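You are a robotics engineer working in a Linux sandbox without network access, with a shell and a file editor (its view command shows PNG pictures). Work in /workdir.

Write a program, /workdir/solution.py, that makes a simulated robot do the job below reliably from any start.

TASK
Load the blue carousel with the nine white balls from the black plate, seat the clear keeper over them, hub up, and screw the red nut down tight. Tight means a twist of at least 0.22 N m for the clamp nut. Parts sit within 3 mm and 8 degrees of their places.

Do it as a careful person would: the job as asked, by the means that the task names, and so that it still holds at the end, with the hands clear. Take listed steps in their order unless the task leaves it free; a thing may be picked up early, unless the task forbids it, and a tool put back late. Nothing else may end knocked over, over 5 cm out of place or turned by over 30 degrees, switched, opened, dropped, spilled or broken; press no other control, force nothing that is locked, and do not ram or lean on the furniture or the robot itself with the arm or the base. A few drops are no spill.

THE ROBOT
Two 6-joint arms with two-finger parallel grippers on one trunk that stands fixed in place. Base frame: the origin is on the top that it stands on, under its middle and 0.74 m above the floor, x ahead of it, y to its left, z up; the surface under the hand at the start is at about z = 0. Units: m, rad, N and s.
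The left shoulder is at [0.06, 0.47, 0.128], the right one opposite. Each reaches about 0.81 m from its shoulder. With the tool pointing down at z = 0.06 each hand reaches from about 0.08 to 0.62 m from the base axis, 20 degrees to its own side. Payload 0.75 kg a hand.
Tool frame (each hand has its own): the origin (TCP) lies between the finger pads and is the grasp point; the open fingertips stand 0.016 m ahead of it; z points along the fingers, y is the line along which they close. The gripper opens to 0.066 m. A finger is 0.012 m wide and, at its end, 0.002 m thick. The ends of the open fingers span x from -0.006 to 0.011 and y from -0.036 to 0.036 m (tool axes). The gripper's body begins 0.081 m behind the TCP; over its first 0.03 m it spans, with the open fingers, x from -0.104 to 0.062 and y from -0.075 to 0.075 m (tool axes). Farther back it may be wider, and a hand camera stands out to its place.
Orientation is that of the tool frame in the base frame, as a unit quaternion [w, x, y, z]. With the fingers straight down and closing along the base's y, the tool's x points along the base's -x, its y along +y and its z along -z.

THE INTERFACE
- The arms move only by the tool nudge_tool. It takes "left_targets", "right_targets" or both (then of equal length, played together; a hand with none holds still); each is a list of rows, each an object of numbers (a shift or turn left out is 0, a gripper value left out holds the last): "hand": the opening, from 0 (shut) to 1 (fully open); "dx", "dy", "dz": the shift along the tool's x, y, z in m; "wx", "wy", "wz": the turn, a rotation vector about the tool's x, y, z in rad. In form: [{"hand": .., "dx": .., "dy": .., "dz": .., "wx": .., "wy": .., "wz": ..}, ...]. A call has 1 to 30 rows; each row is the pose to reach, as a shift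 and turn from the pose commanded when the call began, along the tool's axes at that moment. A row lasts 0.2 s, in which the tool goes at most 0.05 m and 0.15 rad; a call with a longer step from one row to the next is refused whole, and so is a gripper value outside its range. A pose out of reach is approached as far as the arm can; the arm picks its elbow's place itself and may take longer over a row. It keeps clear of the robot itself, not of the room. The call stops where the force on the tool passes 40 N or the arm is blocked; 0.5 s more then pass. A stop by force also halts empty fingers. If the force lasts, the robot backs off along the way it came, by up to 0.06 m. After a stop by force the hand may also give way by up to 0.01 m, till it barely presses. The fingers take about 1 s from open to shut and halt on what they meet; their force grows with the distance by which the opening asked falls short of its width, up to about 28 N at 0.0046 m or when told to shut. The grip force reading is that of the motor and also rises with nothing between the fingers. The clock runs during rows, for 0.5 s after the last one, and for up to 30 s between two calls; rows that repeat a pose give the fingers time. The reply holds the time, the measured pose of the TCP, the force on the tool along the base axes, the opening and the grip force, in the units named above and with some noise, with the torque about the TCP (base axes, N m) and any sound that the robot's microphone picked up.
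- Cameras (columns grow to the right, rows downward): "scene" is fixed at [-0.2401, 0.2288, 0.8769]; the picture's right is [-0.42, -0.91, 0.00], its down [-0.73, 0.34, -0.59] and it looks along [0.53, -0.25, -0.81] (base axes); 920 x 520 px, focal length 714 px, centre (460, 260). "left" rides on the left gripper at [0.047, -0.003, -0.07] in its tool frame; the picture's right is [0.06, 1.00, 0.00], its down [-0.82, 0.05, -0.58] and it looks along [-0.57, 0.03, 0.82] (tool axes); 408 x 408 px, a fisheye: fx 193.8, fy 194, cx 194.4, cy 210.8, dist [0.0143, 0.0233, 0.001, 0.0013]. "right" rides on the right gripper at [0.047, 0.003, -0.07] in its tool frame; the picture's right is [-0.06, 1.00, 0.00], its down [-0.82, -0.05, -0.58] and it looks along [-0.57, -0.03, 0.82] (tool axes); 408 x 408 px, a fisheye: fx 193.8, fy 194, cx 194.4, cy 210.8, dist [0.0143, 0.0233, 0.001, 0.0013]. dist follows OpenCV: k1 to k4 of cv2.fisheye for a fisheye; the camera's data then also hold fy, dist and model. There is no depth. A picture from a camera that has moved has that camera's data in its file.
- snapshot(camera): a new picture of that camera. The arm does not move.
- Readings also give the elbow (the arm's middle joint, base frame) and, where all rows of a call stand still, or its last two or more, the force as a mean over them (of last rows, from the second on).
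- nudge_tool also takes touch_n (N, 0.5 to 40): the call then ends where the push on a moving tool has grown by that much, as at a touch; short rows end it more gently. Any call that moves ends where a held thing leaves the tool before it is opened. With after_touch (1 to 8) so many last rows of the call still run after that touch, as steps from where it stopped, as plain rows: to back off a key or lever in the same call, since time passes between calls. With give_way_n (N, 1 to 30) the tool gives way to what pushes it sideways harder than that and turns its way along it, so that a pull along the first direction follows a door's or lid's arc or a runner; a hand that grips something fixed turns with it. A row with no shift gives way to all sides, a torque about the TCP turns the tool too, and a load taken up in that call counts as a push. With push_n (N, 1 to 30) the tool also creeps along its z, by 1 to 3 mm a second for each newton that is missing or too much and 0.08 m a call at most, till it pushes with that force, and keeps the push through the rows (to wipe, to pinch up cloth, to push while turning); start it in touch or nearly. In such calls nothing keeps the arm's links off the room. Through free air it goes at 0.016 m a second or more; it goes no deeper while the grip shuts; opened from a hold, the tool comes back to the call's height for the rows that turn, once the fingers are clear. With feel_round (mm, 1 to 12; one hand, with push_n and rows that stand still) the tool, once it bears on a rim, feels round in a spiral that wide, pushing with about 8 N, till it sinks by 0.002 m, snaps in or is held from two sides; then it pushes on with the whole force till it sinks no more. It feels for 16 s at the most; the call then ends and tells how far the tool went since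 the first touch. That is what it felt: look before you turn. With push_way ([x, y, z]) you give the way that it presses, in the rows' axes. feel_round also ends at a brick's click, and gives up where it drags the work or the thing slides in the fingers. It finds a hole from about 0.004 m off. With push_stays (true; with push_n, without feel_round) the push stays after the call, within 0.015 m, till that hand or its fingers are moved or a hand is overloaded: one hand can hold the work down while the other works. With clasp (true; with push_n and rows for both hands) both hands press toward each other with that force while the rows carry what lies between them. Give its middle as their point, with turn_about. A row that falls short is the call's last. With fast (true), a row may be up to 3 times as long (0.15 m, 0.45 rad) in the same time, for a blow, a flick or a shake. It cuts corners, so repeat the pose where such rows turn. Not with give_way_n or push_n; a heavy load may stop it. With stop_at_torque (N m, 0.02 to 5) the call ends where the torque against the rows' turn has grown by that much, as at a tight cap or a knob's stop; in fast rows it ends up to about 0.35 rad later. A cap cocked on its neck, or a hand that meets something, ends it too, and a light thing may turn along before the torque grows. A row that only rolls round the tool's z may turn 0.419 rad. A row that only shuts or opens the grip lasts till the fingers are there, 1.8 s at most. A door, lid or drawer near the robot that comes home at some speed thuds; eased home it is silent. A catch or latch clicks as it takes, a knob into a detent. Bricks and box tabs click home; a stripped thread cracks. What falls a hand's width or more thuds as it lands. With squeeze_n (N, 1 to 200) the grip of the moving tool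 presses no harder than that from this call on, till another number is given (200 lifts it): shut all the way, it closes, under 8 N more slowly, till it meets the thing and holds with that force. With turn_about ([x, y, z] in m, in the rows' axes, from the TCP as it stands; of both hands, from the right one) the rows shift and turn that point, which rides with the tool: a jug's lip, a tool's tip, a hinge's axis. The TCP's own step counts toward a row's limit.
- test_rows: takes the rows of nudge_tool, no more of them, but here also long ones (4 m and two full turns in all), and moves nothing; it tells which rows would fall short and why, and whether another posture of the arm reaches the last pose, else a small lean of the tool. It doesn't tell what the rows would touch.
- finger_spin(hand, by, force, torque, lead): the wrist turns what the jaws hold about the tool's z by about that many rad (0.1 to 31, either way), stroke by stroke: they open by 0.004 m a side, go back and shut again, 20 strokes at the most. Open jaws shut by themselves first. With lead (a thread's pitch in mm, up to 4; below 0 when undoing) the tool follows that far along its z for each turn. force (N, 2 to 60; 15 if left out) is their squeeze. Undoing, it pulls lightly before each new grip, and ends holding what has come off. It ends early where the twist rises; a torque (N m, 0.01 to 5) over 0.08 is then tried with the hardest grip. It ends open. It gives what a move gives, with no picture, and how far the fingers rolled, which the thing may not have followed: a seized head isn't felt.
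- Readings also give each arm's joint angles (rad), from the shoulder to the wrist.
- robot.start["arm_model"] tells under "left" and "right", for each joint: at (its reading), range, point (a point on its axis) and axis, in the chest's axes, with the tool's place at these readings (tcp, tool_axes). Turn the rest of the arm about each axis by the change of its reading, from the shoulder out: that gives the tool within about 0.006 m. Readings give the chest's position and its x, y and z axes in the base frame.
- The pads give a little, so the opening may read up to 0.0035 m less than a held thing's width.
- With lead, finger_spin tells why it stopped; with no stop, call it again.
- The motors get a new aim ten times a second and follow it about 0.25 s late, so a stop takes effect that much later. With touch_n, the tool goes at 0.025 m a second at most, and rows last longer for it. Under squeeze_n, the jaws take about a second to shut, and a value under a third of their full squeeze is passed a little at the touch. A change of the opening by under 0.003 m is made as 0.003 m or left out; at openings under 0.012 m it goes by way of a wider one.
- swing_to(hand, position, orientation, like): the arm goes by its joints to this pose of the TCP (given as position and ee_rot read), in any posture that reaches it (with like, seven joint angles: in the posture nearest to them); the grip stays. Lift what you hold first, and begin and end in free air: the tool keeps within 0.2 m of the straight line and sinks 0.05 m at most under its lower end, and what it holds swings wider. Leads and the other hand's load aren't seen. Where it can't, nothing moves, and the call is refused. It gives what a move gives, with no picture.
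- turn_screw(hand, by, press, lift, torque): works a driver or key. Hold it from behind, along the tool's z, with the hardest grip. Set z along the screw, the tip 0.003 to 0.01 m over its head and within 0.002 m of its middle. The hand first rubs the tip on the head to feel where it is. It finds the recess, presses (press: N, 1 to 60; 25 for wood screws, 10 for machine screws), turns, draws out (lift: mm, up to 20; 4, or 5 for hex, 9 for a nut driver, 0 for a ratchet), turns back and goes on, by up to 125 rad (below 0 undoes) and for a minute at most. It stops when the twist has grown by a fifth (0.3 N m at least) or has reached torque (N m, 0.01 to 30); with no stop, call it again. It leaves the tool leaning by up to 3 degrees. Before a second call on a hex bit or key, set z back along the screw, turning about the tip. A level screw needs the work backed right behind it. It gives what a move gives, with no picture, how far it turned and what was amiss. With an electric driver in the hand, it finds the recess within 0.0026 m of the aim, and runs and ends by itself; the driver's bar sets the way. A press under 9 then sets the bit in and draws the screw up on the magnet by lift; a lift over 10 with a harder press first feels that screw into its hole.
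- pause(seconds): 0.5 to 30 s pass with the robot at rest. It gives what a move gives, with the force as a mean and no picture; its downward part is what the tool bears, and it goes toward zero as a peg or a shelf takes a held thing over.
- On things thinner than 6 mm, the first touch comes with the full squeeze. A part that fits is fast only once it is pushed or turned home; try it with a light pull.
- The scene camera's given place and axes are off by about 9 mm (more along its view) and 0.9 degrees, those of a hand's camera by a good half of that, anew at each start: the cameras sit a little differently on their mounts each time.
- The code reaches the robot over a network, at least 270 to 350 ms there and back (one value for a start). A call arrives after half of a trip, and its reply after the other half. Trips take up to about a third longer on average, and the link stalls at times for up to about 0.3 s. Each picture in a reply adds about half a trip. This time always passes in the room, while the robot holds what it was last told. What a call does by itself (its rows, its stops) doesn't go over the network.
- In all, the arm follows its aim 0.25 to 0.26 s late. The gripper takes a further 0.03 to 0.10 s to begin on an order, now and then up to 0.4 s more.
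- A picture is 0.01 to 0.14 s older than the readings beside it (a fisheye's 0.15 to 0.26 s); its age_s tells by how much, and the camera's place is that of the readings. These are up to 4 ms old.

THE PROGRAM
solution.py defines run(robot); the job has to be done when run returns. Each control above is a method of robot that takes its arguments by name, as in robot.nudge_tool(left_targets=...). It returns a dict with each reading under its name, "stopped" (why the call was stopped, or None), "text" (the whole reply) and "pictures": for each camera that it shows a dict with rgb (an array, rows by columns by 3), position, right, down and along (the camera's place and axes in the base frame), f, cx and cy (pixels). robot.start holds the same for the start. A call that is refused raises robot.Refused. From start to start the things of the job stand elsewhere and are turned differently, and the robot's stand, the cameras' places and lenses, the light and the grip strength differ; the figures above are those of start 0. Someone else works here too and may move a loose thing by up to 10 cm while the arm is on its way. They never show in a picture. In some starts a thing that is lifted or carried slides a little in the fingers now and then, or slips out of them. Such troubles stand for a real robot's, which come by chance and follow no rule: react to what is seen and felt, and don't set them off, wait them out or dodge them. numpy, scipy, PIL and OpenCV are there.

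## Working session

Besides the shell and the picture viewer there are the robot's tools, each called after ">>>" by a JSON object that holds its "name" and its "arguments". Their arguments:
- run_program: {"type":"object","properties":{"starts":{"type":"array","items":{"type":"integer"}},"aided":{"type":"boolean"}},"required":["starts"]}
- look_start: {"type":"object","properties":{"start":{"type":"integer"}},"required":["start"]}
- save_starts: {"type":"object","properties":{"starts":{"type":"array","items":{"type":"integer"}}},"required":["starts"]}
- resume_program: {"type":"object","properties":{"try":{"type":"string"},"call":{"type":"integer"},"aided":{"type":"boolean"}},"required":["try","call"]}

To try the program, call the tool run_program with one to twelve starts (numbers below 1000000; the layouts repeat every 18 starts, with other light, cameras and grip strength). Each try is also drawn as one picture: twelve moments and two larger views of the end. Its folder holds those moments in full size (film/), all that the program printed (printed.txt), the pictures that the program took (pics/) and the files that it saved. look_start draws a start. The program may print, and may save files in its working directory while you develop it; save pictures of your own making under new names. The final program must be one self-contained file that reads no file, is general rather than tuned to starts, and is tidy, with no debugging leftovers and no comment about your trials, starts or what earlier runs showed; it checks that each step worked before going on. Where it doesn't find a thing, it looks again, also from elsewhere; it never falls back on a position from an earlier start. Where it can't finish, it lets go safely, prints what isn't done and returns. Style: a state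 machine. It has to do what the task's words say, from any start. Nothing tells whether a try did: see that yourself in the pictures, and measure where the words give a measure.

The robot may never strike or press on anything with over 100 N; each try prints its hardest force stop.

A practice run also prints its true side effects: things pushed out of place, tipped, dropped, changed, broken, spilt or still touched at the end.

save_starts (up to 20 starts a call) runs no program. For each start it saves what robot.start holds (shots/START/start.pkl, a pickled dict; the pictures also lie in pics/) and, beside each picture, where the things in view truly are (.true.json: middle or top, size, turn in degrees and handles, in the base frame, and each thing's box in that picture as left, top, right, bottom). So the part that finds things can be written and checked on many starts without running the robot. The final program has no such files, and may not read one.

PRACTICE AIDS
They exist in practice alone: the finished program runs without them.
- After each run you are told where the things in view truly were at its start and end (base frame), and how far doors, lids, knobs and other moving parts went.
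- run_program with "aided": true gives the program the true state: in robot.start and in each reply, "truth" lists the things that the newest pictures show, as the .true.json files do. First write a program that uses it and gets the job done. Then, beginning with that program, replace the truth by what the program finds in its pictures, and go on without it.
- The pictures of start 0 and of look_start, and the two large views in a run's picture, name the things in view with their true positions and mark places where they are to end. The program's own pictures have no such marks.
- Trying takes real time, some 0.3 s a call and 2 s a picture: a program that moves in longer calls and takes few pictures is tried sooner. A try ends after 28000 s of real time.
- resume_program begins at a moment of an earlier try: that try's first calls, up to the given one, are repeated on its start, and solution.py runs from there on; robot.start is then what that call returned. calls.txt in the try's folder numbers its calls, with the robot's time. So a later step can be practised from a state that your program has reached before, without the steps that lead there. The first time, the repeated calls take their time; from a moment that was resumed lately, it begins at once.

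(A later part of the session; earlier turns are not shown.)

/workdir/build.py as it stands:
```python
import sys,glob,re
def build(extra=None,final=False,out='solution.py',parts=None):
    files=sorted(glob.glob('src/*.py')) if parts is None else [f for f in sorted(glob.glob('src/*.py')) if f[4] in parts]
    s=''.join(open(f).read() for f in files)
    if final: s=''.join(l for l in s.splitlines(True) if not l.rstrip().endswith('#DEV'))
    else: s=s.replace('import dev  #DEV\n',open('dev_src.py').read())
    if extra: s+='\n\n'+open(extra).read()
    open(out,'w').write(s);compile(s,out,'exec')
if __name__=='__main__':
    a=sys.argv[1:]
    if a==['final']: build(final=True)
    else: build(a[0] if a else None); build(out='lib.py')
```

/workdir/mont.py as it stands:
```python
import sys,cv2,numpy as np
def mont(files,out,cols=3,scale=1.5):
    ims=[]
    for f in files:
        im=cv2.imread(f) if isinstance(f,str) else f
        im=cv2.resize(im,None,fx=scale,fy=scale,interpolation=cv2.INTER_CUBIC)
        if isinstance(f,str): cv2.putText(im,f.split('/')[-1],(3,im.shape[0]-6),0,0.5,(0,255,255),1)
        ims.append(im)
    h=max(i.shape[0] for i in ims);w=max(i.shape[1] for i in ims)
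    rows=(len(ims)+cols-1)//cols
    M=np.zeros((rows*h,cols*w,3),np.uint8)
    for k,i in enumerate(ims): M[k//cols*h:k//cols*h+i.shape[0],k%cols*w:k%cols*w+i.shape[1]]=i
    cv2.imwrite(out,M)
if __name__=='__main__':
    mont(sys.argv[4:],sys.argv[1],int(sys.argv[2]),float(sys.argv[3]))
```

```bash
cd /workdir && sed -n 1,340p src/e_job.py
```

```text
# ---------------------------------------------------------------- the job

BALL_HOLD = np.array([0.002, 0.0, 0.007])     # where a held ball's middle lies in the tool's frame
PART_HOLD = np.array([0.002, 0.0, 0.012])     # where the fingers meet the hub's or the nut's axis
PICK_OPENING, POCKET_OPENING, PART_OPENING, NUT_OPENING = 0.060, 0.053, 0.052, 0.046
PITCHES = (-0.3, -0.15, 0.0, 0.15, 0.3)
LONG_PITCHES = PITCHES + (0.45, 0.6, 0.75)
OPEN_DRUMS = [(STUD_R, STUD_Z), (BOSS_R, BOSS_Z), (np.inf, 0.0)]         # the last one is the table
COVERED_DRUMS = [(STUD_R, STUD_Z), (HUB_R, BOSS_Z + HUB_Z), (KEEPER_R + 0.002, BOSS_Z + 0.005)]
SURVEY_STANCES = (                            # yaw, pitch, roll, the carousel's place in the tool's frame
    (1.05, 0.0, 0.0, (-0.03, 0, 0.20)), (1.7, 0.0, 0.2, (-0.02, 0, 0.145)),
    (0.9, 0.3, 0.0, (-0.08, 0, 0.19)), (-0.3, 0.1, -0.2, (-0.02, 0, 0.145)))
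ON_STUD = 0.007                               # a nut this near to the stud's axis is on it
ENGAGED_Z = STUD_Z - 0.006                    # a part that has sunk this low has the stud in its bore
STROKE, MOST_STROKES = 3.2, 40
TWIST_FREE, TWIST_ENOUGH, TWIST_WANTED = 0.15, 0.30, 0.37   # as read, with the wrist's own friction


class Part:
    """A thing to carry. For the keeper and the nut: how high up they are held, and sit on the stud."""

    def __init__(self, name, outline, radius, grip_z=0.0, rest_z=0.0):
        self.name, self.outline, self.radius = name, outline, radius
        self.grip_z, self.rest_z = grip_z, rest_z


BALL = Part("ball", ball_outline, BALL_R)
KEEPER = Part("keeper", keeper_outline, HUB_R, 0.0105, BOSS_Z)
NUT = Part("nut", nut_outline, NUT_R, 0.008, STUD_Z - 0.010)


class Job:
    """A state machine. Each state is a method that returns the next state, or None at the end."""

    def __init__(self, robot):
        self.robot = robot
        self.arms = [Arm(robot, "left"), Arm(robot, "right")]
        self.scene_balance = colour_balance(robot.start["pictures"]["scene"])
        self.sighted = None              # the carousel's pose as last seen
        self.carousel = None             # the same, set level
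        self.sighted_in = None           # the view that showed it
        self.first_place = None          # where it stood at the start
        self.filled = np.zeros(9, bool)  # pockets that hold a ball
        self.loose = []                  # balls that are not in a pocket
        self.pocket = None               # where the ball in hand is to go
        self.load = None                 # the part in hand
        self.source = None               # the stance in which it was taken
        self.held = None                 # its pose in the tool's frame
        self.nut = None                  # where the nut stands on the stud
        self.keeper_on = self.nut_on = self.tight = False
        self.searches = self.strokes = 0

    def run(self):
        """Step through the states; after a trouble, go back to the last check and look again."""
        state = checkpoint = self.survey
        troubles = collections.Counter()
        for _ in range(300):
            if state in (self.check_pockets, self.check_keeper, self.check_nut):
                checkpoint = state
            dev.log("STATE", state.__name__, self.arm.side, self.filled.astype(int))  #DEV
            try:
                state = state()
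            except Trouble as trouble:
                print(f"{state.__name__}: {trouble}")
                dev.log("TROUBLE", trouble)  #DEV
                self.let_go()
                progress = (self.filled.sum(), self.keeper_on, self.nut_on)
                troubles[progress] += 1
                state = checkpoint if troubles[progress] < 7 else None
            if state is None:
                break
        self.let_go()
        self.withdraw()
        self.report()

    # -- states

    def survey(self):
        self.note_balls(self.search_carousel(), 0.03)
        self.first_place = self.carousel.p
        return self.check_pockets

    def check_pockets(self):
        self.use(self.arm)
        self.note_balls(self.view_carousel(), 0.012)
        if flat_distance(self.carousel.p, self.first_place) > 0.04 and not self.within_reach():
            return self.slide_carousel
        return self.check_keeper if self.filled.all() else self.fetch_ball

    def slide_carousel(self):
        """Someone has pushed the carousel out of easy reach: draw it back by its boss."""
        before, shift = self.carousel, 0.85 * (self.first_place - self.carousel.p) * [1, 1, 0]
        stances = holds(before.p + (BOSS_Z - 0.012) * UP, PART_HOLD, pitches=LONG_PITCHES)
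        crowded = crowding(stances, PART_OPENING, self.balls(), before.p, OPEN_DRUMS[:1])
        arm = min(self.arms, key=lambda arm: arm.best(stances, crowded)[0] + EASY * (arm is not self.arm))
        if arm is not self.arm:
            self.use(arm)
            return self.check_pockets
        goal = arm.best(stances, crowded)[1]
        arm.open_to(PART_OPENING)
        arm.travel(goal)
        arm.descend(goal)
        if not arm.grip(2 * BOSS_R):
            raise Trouble("the fingers missed the carousel's boss")
        there = goal + np.r_[shift, 0, 0, 0]
        arm.go(raised(goal, goal[2] + 0.006), raised(there, goal[2] + 0.006), there, step=0.008)
        arm.open_to(PART_OPENING)
        self.carousel = before.shifted(shift)
        self.view_carousel()
        if flat_distance(self.carousel.p, before.p) < 0.015:
            raise Trouble("the carousel does not slide")
        return self.check_pockets

    def fetch_ball(self):
        move = self.next_move()
        if move is None:
            return self.search_balls
        arm, ball, self.pocket = move
        if arm is not self.arm:
            self.use(arm)
            return self.check_pockets
        for _ in range(3):
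            opening = POCKET_OPENING if self.pocket_of(ball) is not None else PICK_OPENING
            arm.travel(self.ball_stance(arm, ball, self.balls(), opening)[1])
            arm.open_to(opening)
            expected, ball = ball, self.ball_near(arm.look(), ball)
            if ball is None:
                return self.fetch_ball
            if flat_distance(ball, expected) < 0.025:
                break
        cost, goal = self.ball_stance(arm, ball, self.balls(), opening, arm.stance[3])
        if cost > LAST_RESORT:
            return self.fetch_ball
        arm.descend(goal)
        self.forget_ball(ball)
        self.take_hold(BALL)
        return self.seat_ball

    def seat_ball(self):
        arm = self.arm
        for _ in range(4):
            seat, before = self.seats()[self.pocket], self.carousel
            arm.travel(self.ball_stance(arm, seat, self.balls(), POCKET_OPENING)[1])
            view, hold = self.look_past_ball()
            if self.sight_carousel(view) and self.stayed(before) and not self.filled[self.pocket]:
                break
            self.view_carousel(lambda: self.look_past_ball()[0])
            pockets = self.pockets_for(arm, LAST_RESORT)
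            if not pockets:
                raise Trouble("no empty pocket is within reach")
            self.pocket = self.pocket if self.pocket in pockets else pockets[0]
        else:
            raise Trouble("the pocket cannot be made out")
        seat = self.seats()[self.pocket]
        goal = self.ball_stance(arm, seat, self.balls(), POCKET_OPENING, arm.stance[3])[1]
        goal[:3] = seat - tool_at(goal).R @ hold
        arm.descend(goal)
        miss = arm.pose @ hold - seat
        if np.hypot(*miss[:2]) > 0.004 or miss[2] > 0.003:
            arm.reach(goal, 0.004, 0.003, 2)
        self.release(POCKET_OPENING)
        self.filled[self.pocket] = True
        return self.check_pockets if self.filled.all() else self.fetch_ball

    def search_balls(self):
        self.searches += 1
        if self.searches > 4:
            return None
        self.loose = []
        for view, _ in self.overviews():
            self.note_balls(view, 0.03)
            if self.next_move():
                break
        return self.check_pockets

    def check_keeper(self):
        if not self.keeper_on:
            return self.fetch_keeper
        self.view_carousel()
        if not self.keeper_on:
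            return self.check_pockets
        if self.sighted.p[2] < 0.004 and self.sighted.tilt < 0.04:
            return self.check_nut
        self.pick_part(KEEPER, self.sighted.shifted(BOSS_Z * UP))
        return self.seat_keeper

    def fetch_keeper(self):
        self.pick_part(KEEPER, self.approach(KEEPER, find_keeper))
        return self.seat_keeper

    def seat_keeper(self):
        self.keeper_on = False
        self.put_on_stud(lambda: self.carousel.yaw + SECTOR * np.arange(9))
        self.keeper_on = True
        return self.check_keeper

    def check_nut(self):
        if not self.nut_on:
            return self.fetch_nut
        over_stud = self.nut_stances(0.0, self.carousel.p + NUT.rest_z * UP)
        self.use(min(self.arms, key=lambda arm: arm.strain(over_stud)[0] + 5 * (arm is not self.arm)))
        nut = self.sight_nut(self.view_carousel(), FINE)
        if nut is None or flat_distance(nut.p, self.carousel.p) > ON_STUD or not self.keeper_on:
            self.nut_on = self.tight = False
            return self.check_keeper
        self.nut = nut.p
        return None if self.tight else self.run_down

    def fetch_nut(self):
        pose = self.approach(NUT, self.sight_nut)
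        self.nut_on = flat_distance(pose.p, self.carousel.p) < ON_STUD
        if self.nut_on:
            return self.check_nut
        self.pick_part(NUT, pose)
        return self.start_nut

    def start_nut(self):
        self.put_on_stud(lambda: np.arange(24) * np.pi / 12)
        self.nut_on = True
        return self.check_nut

    def run_down(self):
        arm = self.arm
        yaw = arm.chain.bearing(self.nut) / 3 + STROKE / 2
        arm.open_to(NUT_OPENING)
        for stroke in range(MOST_STROKES - self.strokes):
            self.strokes += 1
            if stroke % 3 == 0:
                self.straddle_nut(yaw, 0.0)
            arm.gripping = True
            stopped = arm.work_hand(0.0, np.linspace(0, STROKE, 17)[1:], stop_at_torque=0.12)
            if not arm.holding(2 * NUT_R):
                raise Trouble("the fingers lost the nut")
            if stopped:
                arm.open_to(NUT_OPENING)
                return self.tighten
            arm.gripping = False
            if arm.work_hand(NUT_OPENING, -np.linspace(0, STROKE, 9)[1:]):
                raise Trouble("the hand cannot turn back")
        print("run_down: the nut turns without getting tight")
        return None

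    def tighten(self):
        arm = self.arm
        self.straddle_nut(max(arm.stance[3], arm.chain.bearing(self.nut) - 1.7), PART_HOLD[0])
        if self.nut[2] > BOSS_Z + HUB_Z + 0.003:
            raise Trouble("the nut sticks before it is down")
        if not arm.grip(2 * NUT_R):
            raise Trouble("the fingers missed the nut")
        twists = [0.0]
        while len(twists) <= 12 and max(twists) < TWIST_WANTED:
            roll = np.clip(TWIST_WANTED - twists[-1], 0.05, 0.1)
            if arm.work_hand(rolls=[roll / 3, 2 * roll / 3, roll]):
                raise Trouble("the tightening was stopped")
            twists.append(arm.twist())
            dev.log("twist", twists[-1], arm.q[5], arm.reading("grasp_force"))  #DEV
            stalled = len(twists) > 4 and max(twists[-3:]) < max(twists[:-3]) + 0.01
            if stalled and not TWIST_FREE < max(twists) < TWIST_ENOUGH:
                break
        arm.open_to(NUT_OPENING)
        if max(twists) <= TWIST_FREE:
            return self.run_down
        if max(twists) < TWIST_ENOUGH:
            raise Trouble(f"the twist only reached {max(twists):.2f} N m")
        self.tight = True
        print(f"The nut bore a twist of {max(twists):.2f} N m.")
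        return self.check_nut

    # -- looking

    def overviews(self):
        """Views of the whole table, each with the doubt about it: the fixed camera's, then the hands'."""
        for _ in range(2):
            picture = self.robot.snapshot(camera="scene")["pictures"]["scene"]
            view = View(picture, balance=self.scene_balance)
            dev.view(view, picture, "scene", balance=self.scene_balance)  #DEV
            yield view, FIXED
            self.withdraw()
        for arm in sorted(self.arms, key=lambda arm: arm is not self.arm) if self.load is None else ():
            self.switch_to(arm)
            for x, y in ((0.17, 0.24), (0.36, 0.14), (0.44, 0.40)):
                arm.travel(stance([x, -arm.chain.sense * y, 0.25], 0.0))
                yield arm.look(), FINE if arm.calibrated else ROUGH

    def note_carousel(self, pose):
        self.sighted = pose
        self.carousel = Pose.upright(np.r_[pose.p[:2], np.clip(pose.p[2], -0.002, 0.002)], pose.yaw)
        self.loose = [ball for ball in self.loose if self.pocket_of(ball, BALL_R) is None]
        dev.log("carousel", pose.p, pose.yaw, pose.lean, self.filled.astype(int))  #DEV

    def sight_carousel(self, view, spread=FINE):
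        """Bring the carousel's pose and state up to date from a view; tells whether it shows there."""
        for covered in (True, False) if self.keeper_on else (False,):
            pose = find_carousel(view, spread, self.carousel, self.filled, covered)
            if pose:
                self.keeper_on = covered
                if not (covered or spread is FIXED or self.load is KEEPER):
                    self.filled = pocket_states(view, pose, self.filled)
                self.note_carousel(pose)
                self.sighted_in = view
                return True
        return False

    def search_carousel(self):
        """Look for the carousel all over the table; returns the view that shows it."""
        arm = self.arm
        for view, spread in self.overviews():
            if self.sight_carousel(view, spread):
                if self.arm is not arm:
                    self.switch_to(arm)
                return view
        raise Trouble("the carousel is nowhere to be seen")

    def stayed(self, before):
        """Whether the carousel still stands about where it stood before."""
        return flat_distance(self.carousel.p, before.p) < 0.015 and abs(wrap(self.carousel.yaw - before.yaw)) < 0.15

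    def view_carousel(self, look=None):
        """Look at the carousel from above and bring its pose and pockets up to date."""
        arm = self.arm
        nearest = [0.0, 0, TRAVEL_Z] if self.keeper_on else [0.035, 0, 0.17]
        for hold in (nearest, [0.035, 0, 0.18], [0.02, 0, 0.2], [0.035, 0, 0.24]):
            before = self.carousel
            stances = holds(before.p, hold, pitches=PITCHES[1:])
            arm.travel(arm.best(stances, 2 * (stances[:, 3] - arm.stance[3]) ** 2)[1])
            view = (look or arm.look)()
            if not self.sight_carousel(view):
                self.search_carousel()
            elif flat_distance(self.carousel.p, before.p) < 0.03:
                return view
        raise Trouble("the carousel cannot be made out")

    def sight_nut(self, view, spread):
        """The nut's pose in a view: on the stud, else on the keeper, else on the table; or None."""
        for height, within in ((NUT.rest_z - 0.003, ON_STUD), (BOSS_Z + SHEET_Z[1], KEEPER_R), (0.0, np.inf)):
            pose = find_nut(view, spread, height)
            if pose and flat_distance(pose.p, self.carousel.p) < within:
```

```bash
cd /workdir && sed -n 340,650p src/e_job.py
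```

```text
            if pose and flat_distance(pose.p, self.carousel.p) < within:
                return pose
        return None

    def look_past_ball(self):
        """A view with the ball in hand masked, and that ball's middle in the tool's frame."""
        arm = self.arm
        view = arm.look()
        ball = find_again(view, Pose(arm.pose @ BALL_HOLD), ball_outline, [1e-3] * 3 + [0.01] * 3)
        if not arm.holding(2 * BALL_R):
            raise Trouble("the ball has slipped out")
        hold = arm.pose.inverse() @ ball.p if ball else BALL_HOLD
        dev.log("ball hold", 1000 * hold, ball is not None)  #DEV
        view.hide_sphere(arm.pose @ hold, 1.05 * BALL_R)
        return view, hold

    # -- keeping track of the balls

    def seats(self):
        return self.carousel @ (RING + SEAT_Z * UP)

    def balls(self):
        return self.loose + list(self.seats()[self.filled])

    def pocket_of(self, ball, within=0.012):
        distances = flat_distance(self.seats(), ball)
        return int(distances.argmin()) if distances.min() < within else None

    def note_balls(self, view, slack, expected=None):
        """Add the loose balls in a view to the known ones; returns all balls in it.

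        If there is no ball at the expected place, the known ones are out of date.
        """
        seen = [ball for ball in find_balls(view, slack) if abs(ball[1]) < TABLE[3] - 0.03]
        if expected is not None and all(flat_distance(ball, expected) > 0.012 for ball in seen):
            self.loose = []
        self.loose = [ball for ball in self.loose if all(flat_distance(ball, new) > 0.035 for new in seen)]
        unsure = 0.0 if view is self.sighted_in else CAROUSEL_R + 0.005
        self.loose += [np.r_[ball[:2], np.clip(ball[2], BALL_R, DECK_Z + BALL_R)] for ball in seen
                       if self.pocket_of(ball, BALL_R) is None and flat_distance(ball, self.carousel.p) >= unsure]
        dev.log("loose", len(self.loose), np.round(self.loose, 3).tolist())  #DEV
        return seen

    def ball_near(self, view, expected):
        """The ball in this view that is nearest to the expected place; a missing one is forgotten."""
        seated = self.pocket_of(expected) is not None
        if flat_distance(expected, self.carousel.p) < CAROUSEL_R + 0.04:
            self.sight_carousel(view)
        seen = [ball for ball in self.note_balls(view, 0.012, expected)
                if flat_distance(ball, expected) < (0.02 if seated else 0.05)
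                and seated == (self.pocket_of(ball) is not None)]
        if not seen:
            self.forget_ball(expected)
        return min(seen, key=lambda ball: flat_distance(ball, expected), default=None)

    def forget_ball(self, ball):
        self.loose = [other for other in self.loose if flat_distance(other, ball) > BALL_R]
        self.filled = self.filled & (flat_distance(self.seats(), ball) > 0.012)

    def ball_stance(self, arm, place, balls, opening, yaw=None):
        """The best stance for taking or leaving a ball among others, near a yaw if given; with its cost."""
        stances = holds(place, BALL_HOLD, pitches=LONG_PITCHES, rolls=(-0.1, 0.0, 0.1))
        others = [ball for ball in balls if BALL_R < flat_distance(ball, place) < 0.15]
        extra = crowding(stances, opening, others, self.carousel.p, OPEN_DRUMS)
        return arm.best(stances, extra if yaw is None else extra + (stances[:, 3] - yaw) ** 2)

    def pockets_for(self, arm, limit, among=None):
        """The pockets (by default the empty ones) that an arm can serve, the hardest first."""
        seats = self.seats()
        around = self.balls() if among is None else seats
        costs = {int(k): self.ball_stance(arm, seats[k], around, POCKET_OPENING)[0]
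                 for k in (np.flatnonzero(~self.filled) if among is None else among)}
        return sorted((k for k in costs if costs[k] < limit), key=costs.get, reverse=True)

    def within_reach(self):
        """Whether every pocket can be served, both hands get to the stud, and one of them upright."""
        served = {k for arm in self.arms for k in self.pockets_for(arm, AWKWARD, range(9))}
        top = self.carousel.p + STUD_Z * UP
        leaning = max(arm.best(holds(top, PART_HOLD, pitches=PITCHES))[0] for arm in self.arms)
        upright = min(arm.best(holds(top, PART_HOLD))[0] for arm in self.arms)
        return len(served) == 9 and max(leaning, upright) < AWKWARD

    def next_move(self):
        """An arm, a ball and a pocket for it, or None.

        Pockets beyond the loading arm's reach are filled by the other arm from pockets
        that both can reach.
        """
        for limit in (EASY, LAST_RESORT):
            picks = {arm: sorted((cost, k) for k, ball in enumerate(self.loose)
                                 if (cost := self.ball_stance(arm, ball, self.balls(), PICK_OPENING)[0]) < limit)
                     for arm in self.arms}
            for arm, other in itertools.permutations(sorted(self.arms, key=lambda arm: arm is not self.arm)):
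                pockets = self.pockets_for(arm, limit)
                if pockets and picks[arm]:
                    return arm, self.loose[picks[arm][0][1]], pockets[0]
                if pockets and picks[other]:
                    served = self.pockets_for(other, limit, range(9))
                    beyond = [k for k in pockets if k not in served]
                    sources = self.pockets_for(arm, limit, [k for k in served if self.filled[k]])
                    if beyond and sources:
                        return arm, self.seats()[sources[-1]], beyond[0]
        return None

    # -- the keeper and the nut

    def approach(self, part, find):
        """Find a part, bring the open hand over it and return its pose as seen from there."""
        pose = next(filter(None, (find(view, spread) for view, spread in self.overviews())), None)
        if pose is None:
            raise Trouble(f"the {part.name} is nowhere to be seen")
        pose = Pose(pose.p * [1, 1, pose.p[2] > 0.025])
        self.use(min(self.arms, key=lambda arm: self.part_stance(arm, part, pose)[0]))
        arm = self.arm
        arm.open_to(PART_OPENING)
        arm.travel(self.part_stance(arm, part, pose)[1])
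        for _ in range(4):
            expected, pose = pose, find(arm.look(), FINE)
            if pose is None:
                raise Trouble(f"the {part.name} is not where it was")
            low = arm.pose.p[2] < pose.p[2] + 0.09
            if low and flat_distance(pose.p, expected.p) < 0.008:
                return pose
            goal = self.part_stance(arm, part, pose)[1]
            if flat_distance(goal[:3], arm.pose.p) < 0.035:
                arm.go(goal + [0, 0, 0.052, 0, 0, 0])
            else:
                arm.travel(goal)
        raise Trouble(f"the {part.name} does not stay in one place")

    def part_stance(self, arm, part, pose):
        """The best stance for a grip that clears the carousel and also suits the stud, with its cost."""
        drums = COVERED_DRUMS if flat_distance(pose.p, self.carousel.p) > CAROUSEL_R else COVERED_DRUMS[:2]
        choices = []
        for pitch in PITCHES[2:]:
            stances = holds(pose @ (part.grip_z * UP), PART_HOLD, pitches=[pitch])
            cost, goal = arm.best(stances, crowding(stances, PART_OPENING, [], self.carousel.p, drums))
            on_stud = holds(self.carousel.p + (STUD_Z + part.grip_z - 0.015) * UP, PART_HOLD, pitches=[pitch])
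            choices.append((cost + arm.best(on_stud)[0] + 20 * pitch, goal))
        return min(choices, key=lambda choice: choice[0])

    def pick_part(self, part, pose):
        arm = self.arm
        goal = self.part_stance(arm, part, pose)[1]
        arm.open_to(PART_OPENING)
        if arm.pose.p[2] > goal[2] + 0.065 or abs(arm.stance[3] - goal[3]) > 0.3:
            arm.travel(goal)
            arm.descend(goal)
        arm.reach(goal, 0.0015, 0.0012)
        self.take_hold(part)
        self.held = arm.pose.inverse() @ pose

    def look_past_part(self):
        """A view with the part in hand masked; brings that part's pose in the hand up to date."""
        arm, part = self.arm, self.load
        view = arm.look()
        spread = [0.1 if part is KEEPER else 0.02] * 3 + [0.01] * 3
        pose = find_again(view, arm.pose @ self.held, part.outline, spread)
        if pose is None or not arm.holding(2 * part.radius):
            raise Trouble(f"the {part.name} is no longer well held")
        self.held = arm.pose.inverse() @ pose
        dev.log("held", 1000 * self.held.p, (FLIP @ self.held).lean, "at", 1000 * (pose.p - self.carousel.p), pose.lean)  #DEV
        view.hide_sphere(pose @ (0.01 * UP), 1.25 * part.radius)
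        return view

    def on_axis(self, height, yaws):
        """The best stance that holds the part in hand upright on the stud's axis at this height."""
        arm = self.arm
        tools = [Pose.upright(self.carousel.p + BOSS_Z * UP, yaw) @ self.held.inverse() @ FLIP for yaw in yaws]
        stances = np.array([stance(tool.p, tool.yaw, tool.lean) for tool in tools])
        near = flat_distance(arm.pose.p, self.carousel.p) < 0.03
        goal = arm.best(stances, 30 * near * (stances[:, 3] - arm.stance[3]) ** 2)[1]
        return raised(goal, goal[2] + height - BOSS_Z)

    def put_on_stud(self, yaws):
        """Bring the part in hand over the stud, lower it as far as it slides, and let go."""
        arm, part = self.arm, self.load

        def height():
            return (arm.pose @ self.held).p[2] - self.carousel.p[2]

        def over_stud():
            return flat_distance((arm.pose @ self.held).p, self.carousel.p) < STUD_R

        for _ in range(6):
            before = self.carousel
            arm.travel(self.on_axis(STUD_Z + 0.018, yaws()))
            if not self.sight_carousel(self.look_past_part()):
                self.search_carousel()
                continue
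            if not self.stayed(before):
                continue
            arm.reach(self.on_axis(STUD_Z + 0.006, yaws()), 0.0008, 0.002)
            arm.go(self.on_axis(ENGAGED_Z - 0.003, yaws()), step=0.005, may_stop=True)
            self.sight_carousel(self.look_past_part())
            if over_stud() and height() > ENGAGED_Z:
                arm.nudge([{}] * 3, push_n=5, feel_round=3)
                self.sight_carousel(self.look_past_part())
            if over_stud() and height() < ENGAGED_Z:
                if height() > part.rest_z + 0.004:
                    arm.go(self.on_axis(part.rest_z - 0.001, yaws()), step=0.006, may_stop=True)
                return self.release(PART_OPENING)
        raise Trouble(f"the {part.name} does not go onto the stud")

    def nut_stances(self, yaw, nut, ahead=0.0):
        return holds(nut + NUT.grip_z * UP, [ahead, 0, PART_HOLD[2]], [yaw])

    def straddle_nut(self, yaw, ahead):
        """Put the open fingers round the nut on the stud, with its axis this far along the tool's x."""
        arm = self.arm
        for _ in range(3):
            goal = self.nut_stances(yaw, self.nut, ahead)[0]
            if np.linalg.norm((arm.stance - goal)[:3]) > 0.015:
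                arm.travel(goal)
            elif np.linalg.norm((arm.stance - goal)[3:]) > 0.05:
                arm.go(goal)
            nut = find_again(arm.look(), Pose(self.nut), nut_outline, FINE)
            if nut is None:
                raise Trouble("the nut is not where it was")
            self.nut = nut.p
            dev.log("nut", self.nut, self.nut - self.carousel.p)  #DEV
            goal = self.nut_stances(yaw, self.nut, ahead)[0]
            miss = arm.stance - goal
            if np.hypot(*miss[:2]) < 0.0012 and abs(miss[2]) < 0.0012:
                return
            if arm.reach(goal, 0.001, 0.0012):
                return

    # -- the hands

    def switch_to(self, arm):
        for other in self.arms:
            if other is not arm:
                other.park()
        self.arm = arm

    def use(self, arm):
        """Make an arm the working one, and calibrate it if that has not been done."""
        self.switch_to(arm)
        arm.calibrated = arm.calibrated or self.calibrate(arm)
        if not arm.calibrated:
            arm.offsets = np.zeros(6)
            self.search_carousel()
            raise Trouble(f"the {arm.side} hand's views of the carousel are unclear or disagree")

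    def calibrate(self, arm):
        """Measure the carousel from several stances; tells whether the arm could be calibrated on it."""
        arm.open_to(FULL_OPENING)
        mount, sightings, rough = None, [], self.carousel.p * [1, 1, 0]
        for turn, pitch, roll, hold in SURVEY_STANCES:
            arm.travel(holds(self.carousel.p * [1, 1, 0], hold, [arm.chain.sense * turn], [pitch], [roll])[0])
            view = arm.look()
            if mount is None:
                mount = find_mount(arm.picture, arm.nominal_mount, arm.opening)
                arm.mount = mount or arm.nominal_mount
                view = arm.view()
            if mount and self.sight_carousel(view, ROUGH):
                sightings.append((arm.q, view.pose.inverse() @ self.sighted))
                pose = arm.calibrate(sightings, mount, Pose.upright(rough, self.sighted.yaw))
                if pose is None:
                    return False
                self.note_carousel(pose)
        return len(sightings) >= 3

    def take_hold(self, part):
        if not self.arm.grip(2 * part.radius):
            raise Trouble(f"the fingers missed the {part.name}")
        self.load, self.source = part, self.arm.stance

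    def release(self, opening):
        if not self.arm.holding(2 * self.load.radius):
            raise Trouble(f"the {self.load.name} has slipped out")
        self.arm.open_to(opening)
        self.load = None

    def let_go(self):
        """Put back what the hand still holds, and open it."""
        arm, part, self.load = self.arm, self.load, None
        try:
            if part and arm.holding(2 * part.radius):
                arm.travel(self.source)
                arm.descend(self.source)
        except Trouble as trouble:
            print(f"let_go: {trouble}")
        if arm.gripping:
            arm.work_hand(POCKET_OPENING)
            arm.gripping = False

    def withdraw(self):
        for arm in sorted(self.arms, key=lambda arm: arm is not self.arm):
            try:
                arm.park()
            except Trouble as trouble:
                print(f"withdraw: {trouble}")

    def report(self):
        missing = [text for text, done in ((f"{np.sum(~self.filled)} of the balls are not loaded", self.filled.all()),
                                           ("the keeper is not seated", self.keeper_on),
                                           ("the nut is not tight", self.tight)) if not done]
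        print("Not done: " + "; ".join(missing) + "." if missing else "Done.")


def run(robot):
    dev.guard(lambda: Job(robot).run(), robot)  #DEV
    return  #DEV
    Job(robot).run()
```

```bash
cd /workdir && ls runs/ | tail -15 && grep -n -B40 -A25 "TROUBLE" runs/017_start126/log.txt | cut -c1-220 | head -120; cat runs/017_start126/printed.txt; cat tools.py
```

```text
015_start102
016_start119
016_start120
017_start114
017_start122
017_start123
017_start124
017_start125
017_start126
017_start127
017_start128
017_start129
017_start130
017_start131
017_start132
274-calibration [-1.6665 -0.7642  0.135   2.0944  3.3681  0.0816] [-0.0046  0.0157 -0.0128] [0.0807 0.0306 0.0265] norm 2.0796 misfit 0.0884
275-carousel [ 0.2357 -0.0235  0.    ] -0.1749 [0. 0.] [1 1 1 1 1 1 1 1 1]
276-  #103 t=300.2 r nudge_tool {'right_targets': 13} at [ 0.2688 -0.0395  0.1427  1.6987 -0.0245  0.1914] w 0.0659 g 0.0 q3 1.1100 F [ 1.5  2.5 -0.7] Tz 0.0000  
277-   off [ 1.9407  0.1107  0.549  -1.2524  1.2852 -6.9306]
278-   view 29 right
279-      fit carousel 0.89 311 0.0007
280-carousel [ 0.2354 -0.0217  0.0007] -0.1789 [-0.0062 -0.0078] [1 1 1 1 1 1 1 1 1]
281-calibration [-1.8284  0.3127 -1.4489  1.9571  4.1767 -1.9179] [ 0.0444  0.     -0.0421] [-0.1443  0.241   0.0851] norm 2.6456 misfit 0.4002
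282-carousel [ 0.2371 -0.02    0.    ] -0.1431 [0. 0.] [1 1 1 1 1 1 1 1 1]
283-  #105 t=305.1 r nudge_tool {'right_targets': 16} at [ 0.1548 -0.1222  0.16    0.902   0.2378 -0.1849] w 0.0659 g 0.1 q3 2.0100 F [ 1.2  5.2 -0.9] Tz 0.1000  
284-   off [0.1562 1.6771 2.1761 2.033  2.7821 1.5476]
285-   view 30 right
286-      fit carousel 0.86 276 0.0011
287-carousel [ 0.2393 -0.0206  0.0011] -0.1490 [0.0079 0.0007] [1 1 1 1 1 1 1 1 1]
288-calibration [-1.7641 -0.1726 -0.6749  1.7913  3.7058 -3.1213] [-0.0988  0.2132 -0.2169] [0.1163 0.2583 0.1667] norm 2.7958 misfit 0.8999
289-carousel [ 0.2365 -0.0219  0.    ] -0.1238 [0. 0.] [1 1 1 1 1 1 1 1 1]
290-  #107 t=310.9 r nudge_tool {'right_targets': 20} at [ 0.206  -0.0011  0.1395 -0.3043 -0.2182 -0.0334] w 0.0659 g 0.1 q3 0.9000 F [-1.9 -4.6 -1.9] Tz -0.0300  
291-   off [-1.5378  0.4588  0.1083 -4.3488  2.4433  3.0667]
292-   view 31 right
293-      fit carousel 0.92 317 -0.0009
294-carousel [ 0.2366 -0.0231 -0.0009] -0.1228 [ 0.0104 -0.0023] [1 1 1 1 1 1 1 1 1]
295-calibration [-1.7066 -0.2706 -0.5464  1.7253  3.7963 -3.2166] [-0.0199  0.0056 -0.5655] [0.0951 0.2465 0.0926] norm 3.0242 misfit 1.0564
296-carousel [ 0.2359 -0.0234  0.    ] -0.1200 [0. 0.] [1 1 1 1 1 1 1 1 1]
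297-  #109 t=313.0 r nudge_tool {'right_targets': 1} at [ 0.2058 -0.0017  0.14   -0.3019 -0.2185 -0.0345] w 0.0522 g 0.0 q3 0.9000 F [-3.4 -6.2 -3.2] Tz 0.0000  
298-  #110 t=317.1 r nudge_tool {'right_targets': 16} at [ 0.2906 -0.3015  0.1243  0.5988  0.004  -0.0047] w 0.0522 g 0.0 q3 2.1300 F [-1.9 -1.2 -1.6] Tz -0.0100  
299-   off [-1.2203 -1.5661 -0.7027 -1.2109  3.9625 -4.6889]
300-   view 32 right
301-      fit keeper 0.97 361 0.0028
302-  #112 t=321.7 r nudge_tool {'right_targets': 6, 'touch_n': 35} at [ 0.2756 -0.288   0.0784  0.6994 -0.0027 -0.0012] w 0.0522 g 0.1 q3 2.2300 F [-0.2  0.1 -1.8] Tz -0.0100  
303-     text: right joints allow a turn about the tool's z of: [2.967, -2.967]
304-   off [-0.1686  0.9754  1.145  -0.6155 -2.708  -1.1928]
305-   view 33 right
306-      fit keeper 0.94 323 0.0026
307-  #114 t=326.4 r nudge_tool {'right_targets': 9, 'touch_n': 35} at [ 0.2778 -0.2892  0.0251  0.6974  0.0027 -0.001 ] w 0.0522 g 0.1 q3 2.3100 F [-1.3 -2.5 -0.2] Tz -0.1000  
308-     text: right joints allow a turn about the tool's z of: [2.967, -2.967]
309-     TRUTH ball keeper ([0.263, -0.349, 0.009], -50.0, 0)
310-   off [ 1.8591  0.3836  0.0052 -2.6037  2.7336 -1.0131]
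311-  #115 t=328.2 r nudge_tool {'right_targets': 5} at [ 0.2765 -0.29    0.0246  0.7011 -0.0004  0.0022] w 0.0522 g 0.1 q3 2.3200 F [ 0.2 -0.6 -2.4] Tz -0.0700  
312-   off [ 0.5352 -0.4786 -0.4569  1.1467 -0.3559  2.2407]
313-  #116 t=329.9 r nudge_tool {'right_targets': 1} at [ 0.2765 -0.29    0.0247  0.7012 -0.0003  0.0022] w 0.0000 g 25.4 q3 2.3200 F [ 1.3  1.1 -0.7] Tz -0.0200  
314:TROUBLE the fingers missed the keeper
315-  #117 t=331.7 r nudge_tool {'right_targets': 1} at [ 0.2765 -0.2899  0.0247  0.7012  0.0022  0.001 ] w 0.0533 g 0.0 q3 2.3200 F [ 2.2  2.  -1.1] Tz 0.0100  
316-STATE check_keeper right [1 1 1 1 1 1 1 1 1]
317-STATE fetch_keeper right [1 1 1 1 1 1 1 1 1]
318-   view 34 scene
319-      fit keeper 0.36 146 0.0102
320-      fit keeper 0.35 140 0.0093
321-      fit keeper 0.16 64 -0.0121
322-      fit keeper 0.17 67 -0.0155
323-      fit keeper 0.29 118 0.0305
324-      fit keeper 0.29 115 0.0302
325-      fit keeper 0.18 70 0.0201
326-      fit keeper 0.20 78 -0.0273
327-      fit keeper 0.19 27 0.0569
328-      fit keeper 0.14 24 0.0535
329-      fit keeper 0.29 116 0.0316
330-      fit keeper 0.23 90 0.0278
331-  #119 t=341.6 r nudge_tool {'right_targets': 20} at [ 0.3578 -0.4708  0.2209 -0.0026 -0.0086 -0.0023] w 0.0533 g 0.0 q3 1.8300 F [-4.5 -0.2 -3. ] Tz 0.0500  
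332-   off [-2.1957 -0.5946  0.9354 -2.5808 -8.6416 -2.2738]
333-   view 35 scene
334-      fit keeper 0.54 216 0.0016
335-      fit keeper 0.54 216 0.0016
336-      fit keeper 0.15 62 -0.0135
337-      fit keeper 0.16 65 -0.0104
338-      fit keeper 0.54 214 0.0017
339-      fit keeper 0.54 215 0.0016
fetch_keeper: the fingers missed the keeper
The nut bore a twist of 0.38 N m.
Done.
import pickle,cv2,numpy as np,glob,json
from mont import mont
np.set_printoptions(precision=4,suppress=True,linewidth=200)
def overlay(rgb,marks,s=2,usable=None,only=None):
    im=cv2.resize(np.ascontiguousarray(rgb[:,:,::-1]).astype(np.uint8),None,fx=s,fy=s,interpolation=cv2.INTER_CUBIC)
    if usable is not None:
        cs=cv2.findContours(cv2.resize((usable>0.5).astype(np.uint8),im.shape[1::-1]),cv2.RETR_LIST,cv2.CHAIN_APPROX_NONE)[0];cv2.drawContours(im,cs,-1,(255,0,255),1)
    cols=[(0,255,255),(0,255,0),(255,255,0),(0,128,255),(255,0,255)]
    k=0
    for px,t in marks:
        if only and not t.startswith(only): continue
        for u in px: cv2.circle(im,tuple(((u+.5)*s).astype(int).tolist()),1,cols[k%5],-1)
        if k<14: cv2.putText(im,t,(3,im.shape[0]-24-14*k),0,0.45,cols[k%5],1)
        k+=1
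    return im
def data(run): return pickle.load(open(f'runs/{run}/log.pkl','rb'))
def views(run): return {d['n']:d for d in data(run) if d.get('kind')=='view'}
def pic(d):
    p=dict(d['pic']);p['rgb']=cv2.imdecode(p['rgb'],1);return p
def mkview(d):
    import lib
    v=lib.View(pic(d),lib.Pose(*d['pose']),d.get('balance',np.ones(3)));v.usable=cv2.imdecode(d['usable'],0).astype(np.float32);v.marks=[];return v
def sheet(run,ns,s=1.5,cols=3,marks=True,out='pics/a.png'):
    V=views(run);ims=[]
    for n in ns:
        d=V[n];rgb=pic(d)['rgb'];sc=s if rgb.shape[1]<500 else s*408/920
        im=overlay(rgb,d['marks'] if marks else [],sc);cv2.putText(im,f"{n} {d['name']}",(3,im.shape[0]-6),0,0.5,(255,255,255),1);ims.append(im)
    mont(ims,out,cols,1)
if __name__=='__main__':
    import sys
    sheet(sys.argv[1],[int(x) for x in sys.argv[4:]],float(sys.argv[2]),int(sys.argv[3]))
```

```bash
cd /workdir && cp -r src src_017 && python3 build.py final && awk 'length>110{print FILENAME": "FNR": "length}' solution.py; python3 -m pyflakes solution.py 2>&1 | head; python3 - <<'E'
import ast,re,collections
s=open('/workdir/solution.py').read()
t=ast.parse(s)
names=set()
for n in ast.walk(t):
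    if isinstance(n,(ast.FunctionDef,ast.ClassDef)): names.add(n.name)
    if isinstance(n,ast.Assign):
        for x in n.targets:
            for y in ast.walk(x):
                if isinstance(y,ast.Name): names.add(y.id)
                if isinstance(y,ast.Attribute): names.add(y.attr)
for n in sorted(names):
    c=len(re.findall(r'\b'+n+r'\b',s))
    if c<2: print('unused',n)
print(len(s.splitlines()), 'dev' in s)
E
grep -n "dev\b" solution.py | head; python3 --version
```

```text
solution.py: 593: 114
solution.py: 594: 114
solution.py: 607: 112
solution.py: 763: 122
solution.py: 814: 112
solution.py: 822: 112
solution.py: 825: 111
solution.py: 837: 111
solution.py: 958: 113
solution.py: 1277: 116
solution.py: 1336: 114
solution.py: 1386: 113
solution.py: 1463: 111
solution.py: 1590: 118
python3.13: No module named pyflakes
unused __matmul__
1597 False
Python 3.13.15
```

```bash
cd /workdir && cat ed.py && awk 'length>110{print FNR": "$0}' solution.py
```

```text
import os;os.chdir('/workdir')
A,B,C,D,E='src/a_base.py','src/b_view.py','src/c_parts.py','src/d_arm.py','src/e_job.py'
def sub(f,a,b):
    s=open(f).read();assert s.count(a)==1,(f,a,s.count(a));open(f,'w').write(s.replace(a,b))
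def between(f,a,b,new):
    s=open(f).read();i=s.index(a);j=s.index(b,i);open(f,'w').write(s[:i]+new+s[j:])
593:     [-10, 14, -30, 8], [0, 14, -30, 8], [9, 14, -30, 8], [-14, 23, -50, 11], [2, 23, -50, 11], [17, 23, -50, 11]])
594: BODY_SPHERES = 1e-3 * np.array([[52, 0, -78, 18]] + [[x, y, -93, 12] for x in (50, -92) for y in (0, 21, 42, 63)])
607:         self.axes, self.points = unit(np.array(model["axis"])[JOINTS]), np.array(model["point"])[JOINTS] + chest
763:             cost += 20 * ((flat_distance(stances[:, :3], failed[:3]) < 0.03) & (np.abs(stances[:, 3] - failed[3]) < 0.35))
814:         return [dict(zip(("dx", "dy", "dz", "wx", "wy", "wz"), np.r_[step.p, rotation_vector(step.R)].tolist()))
822:             count = 1 + int(max(np.linalg.norm(step.p) / 0.046, np.linalg.norm(rotation_vector(step.R)) / 0.14))
825:             count = next((k for k in range(1, len(spaced)) if k > 30 or abs(spaced[k][5] - self.aim[5]) > 2.0),
837:             length = max(np.linalg.norm((there - here)[:3]) / step, np.linalg.norm((there - here)[3:]) / 0.085)
958:         x = spread * least_squares(lambda y: np.r_[disagreement(y * spread).ravel() / 0.0004, y], np.zeros(15)).x
1277:         return flat_distance(self.carousel.p, before.p) < 0.015 and abs(wrap(self.carousel.yaw - before.yaw)) < 0.15
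1336:                        if self.pocket_of(ball, BALL_R) is None and flat_distance(ball, self.carousel.p) >= unsure]
1386:                                  if (cost := self.ball_stance(arm, ball, self.balls(), PICK_OPENING)[0]) < limit)
1463:         tools = [Pose.upright(self.carousel.p + BOSS_Z * UP, yaw) @ self.held.inverse() @ FLIP for yaw in yaws]
1590:         missing = [text for text, done in ((f"{np.sum(~self.filled)} of the balls are not loaded", self.filled.all()),
```

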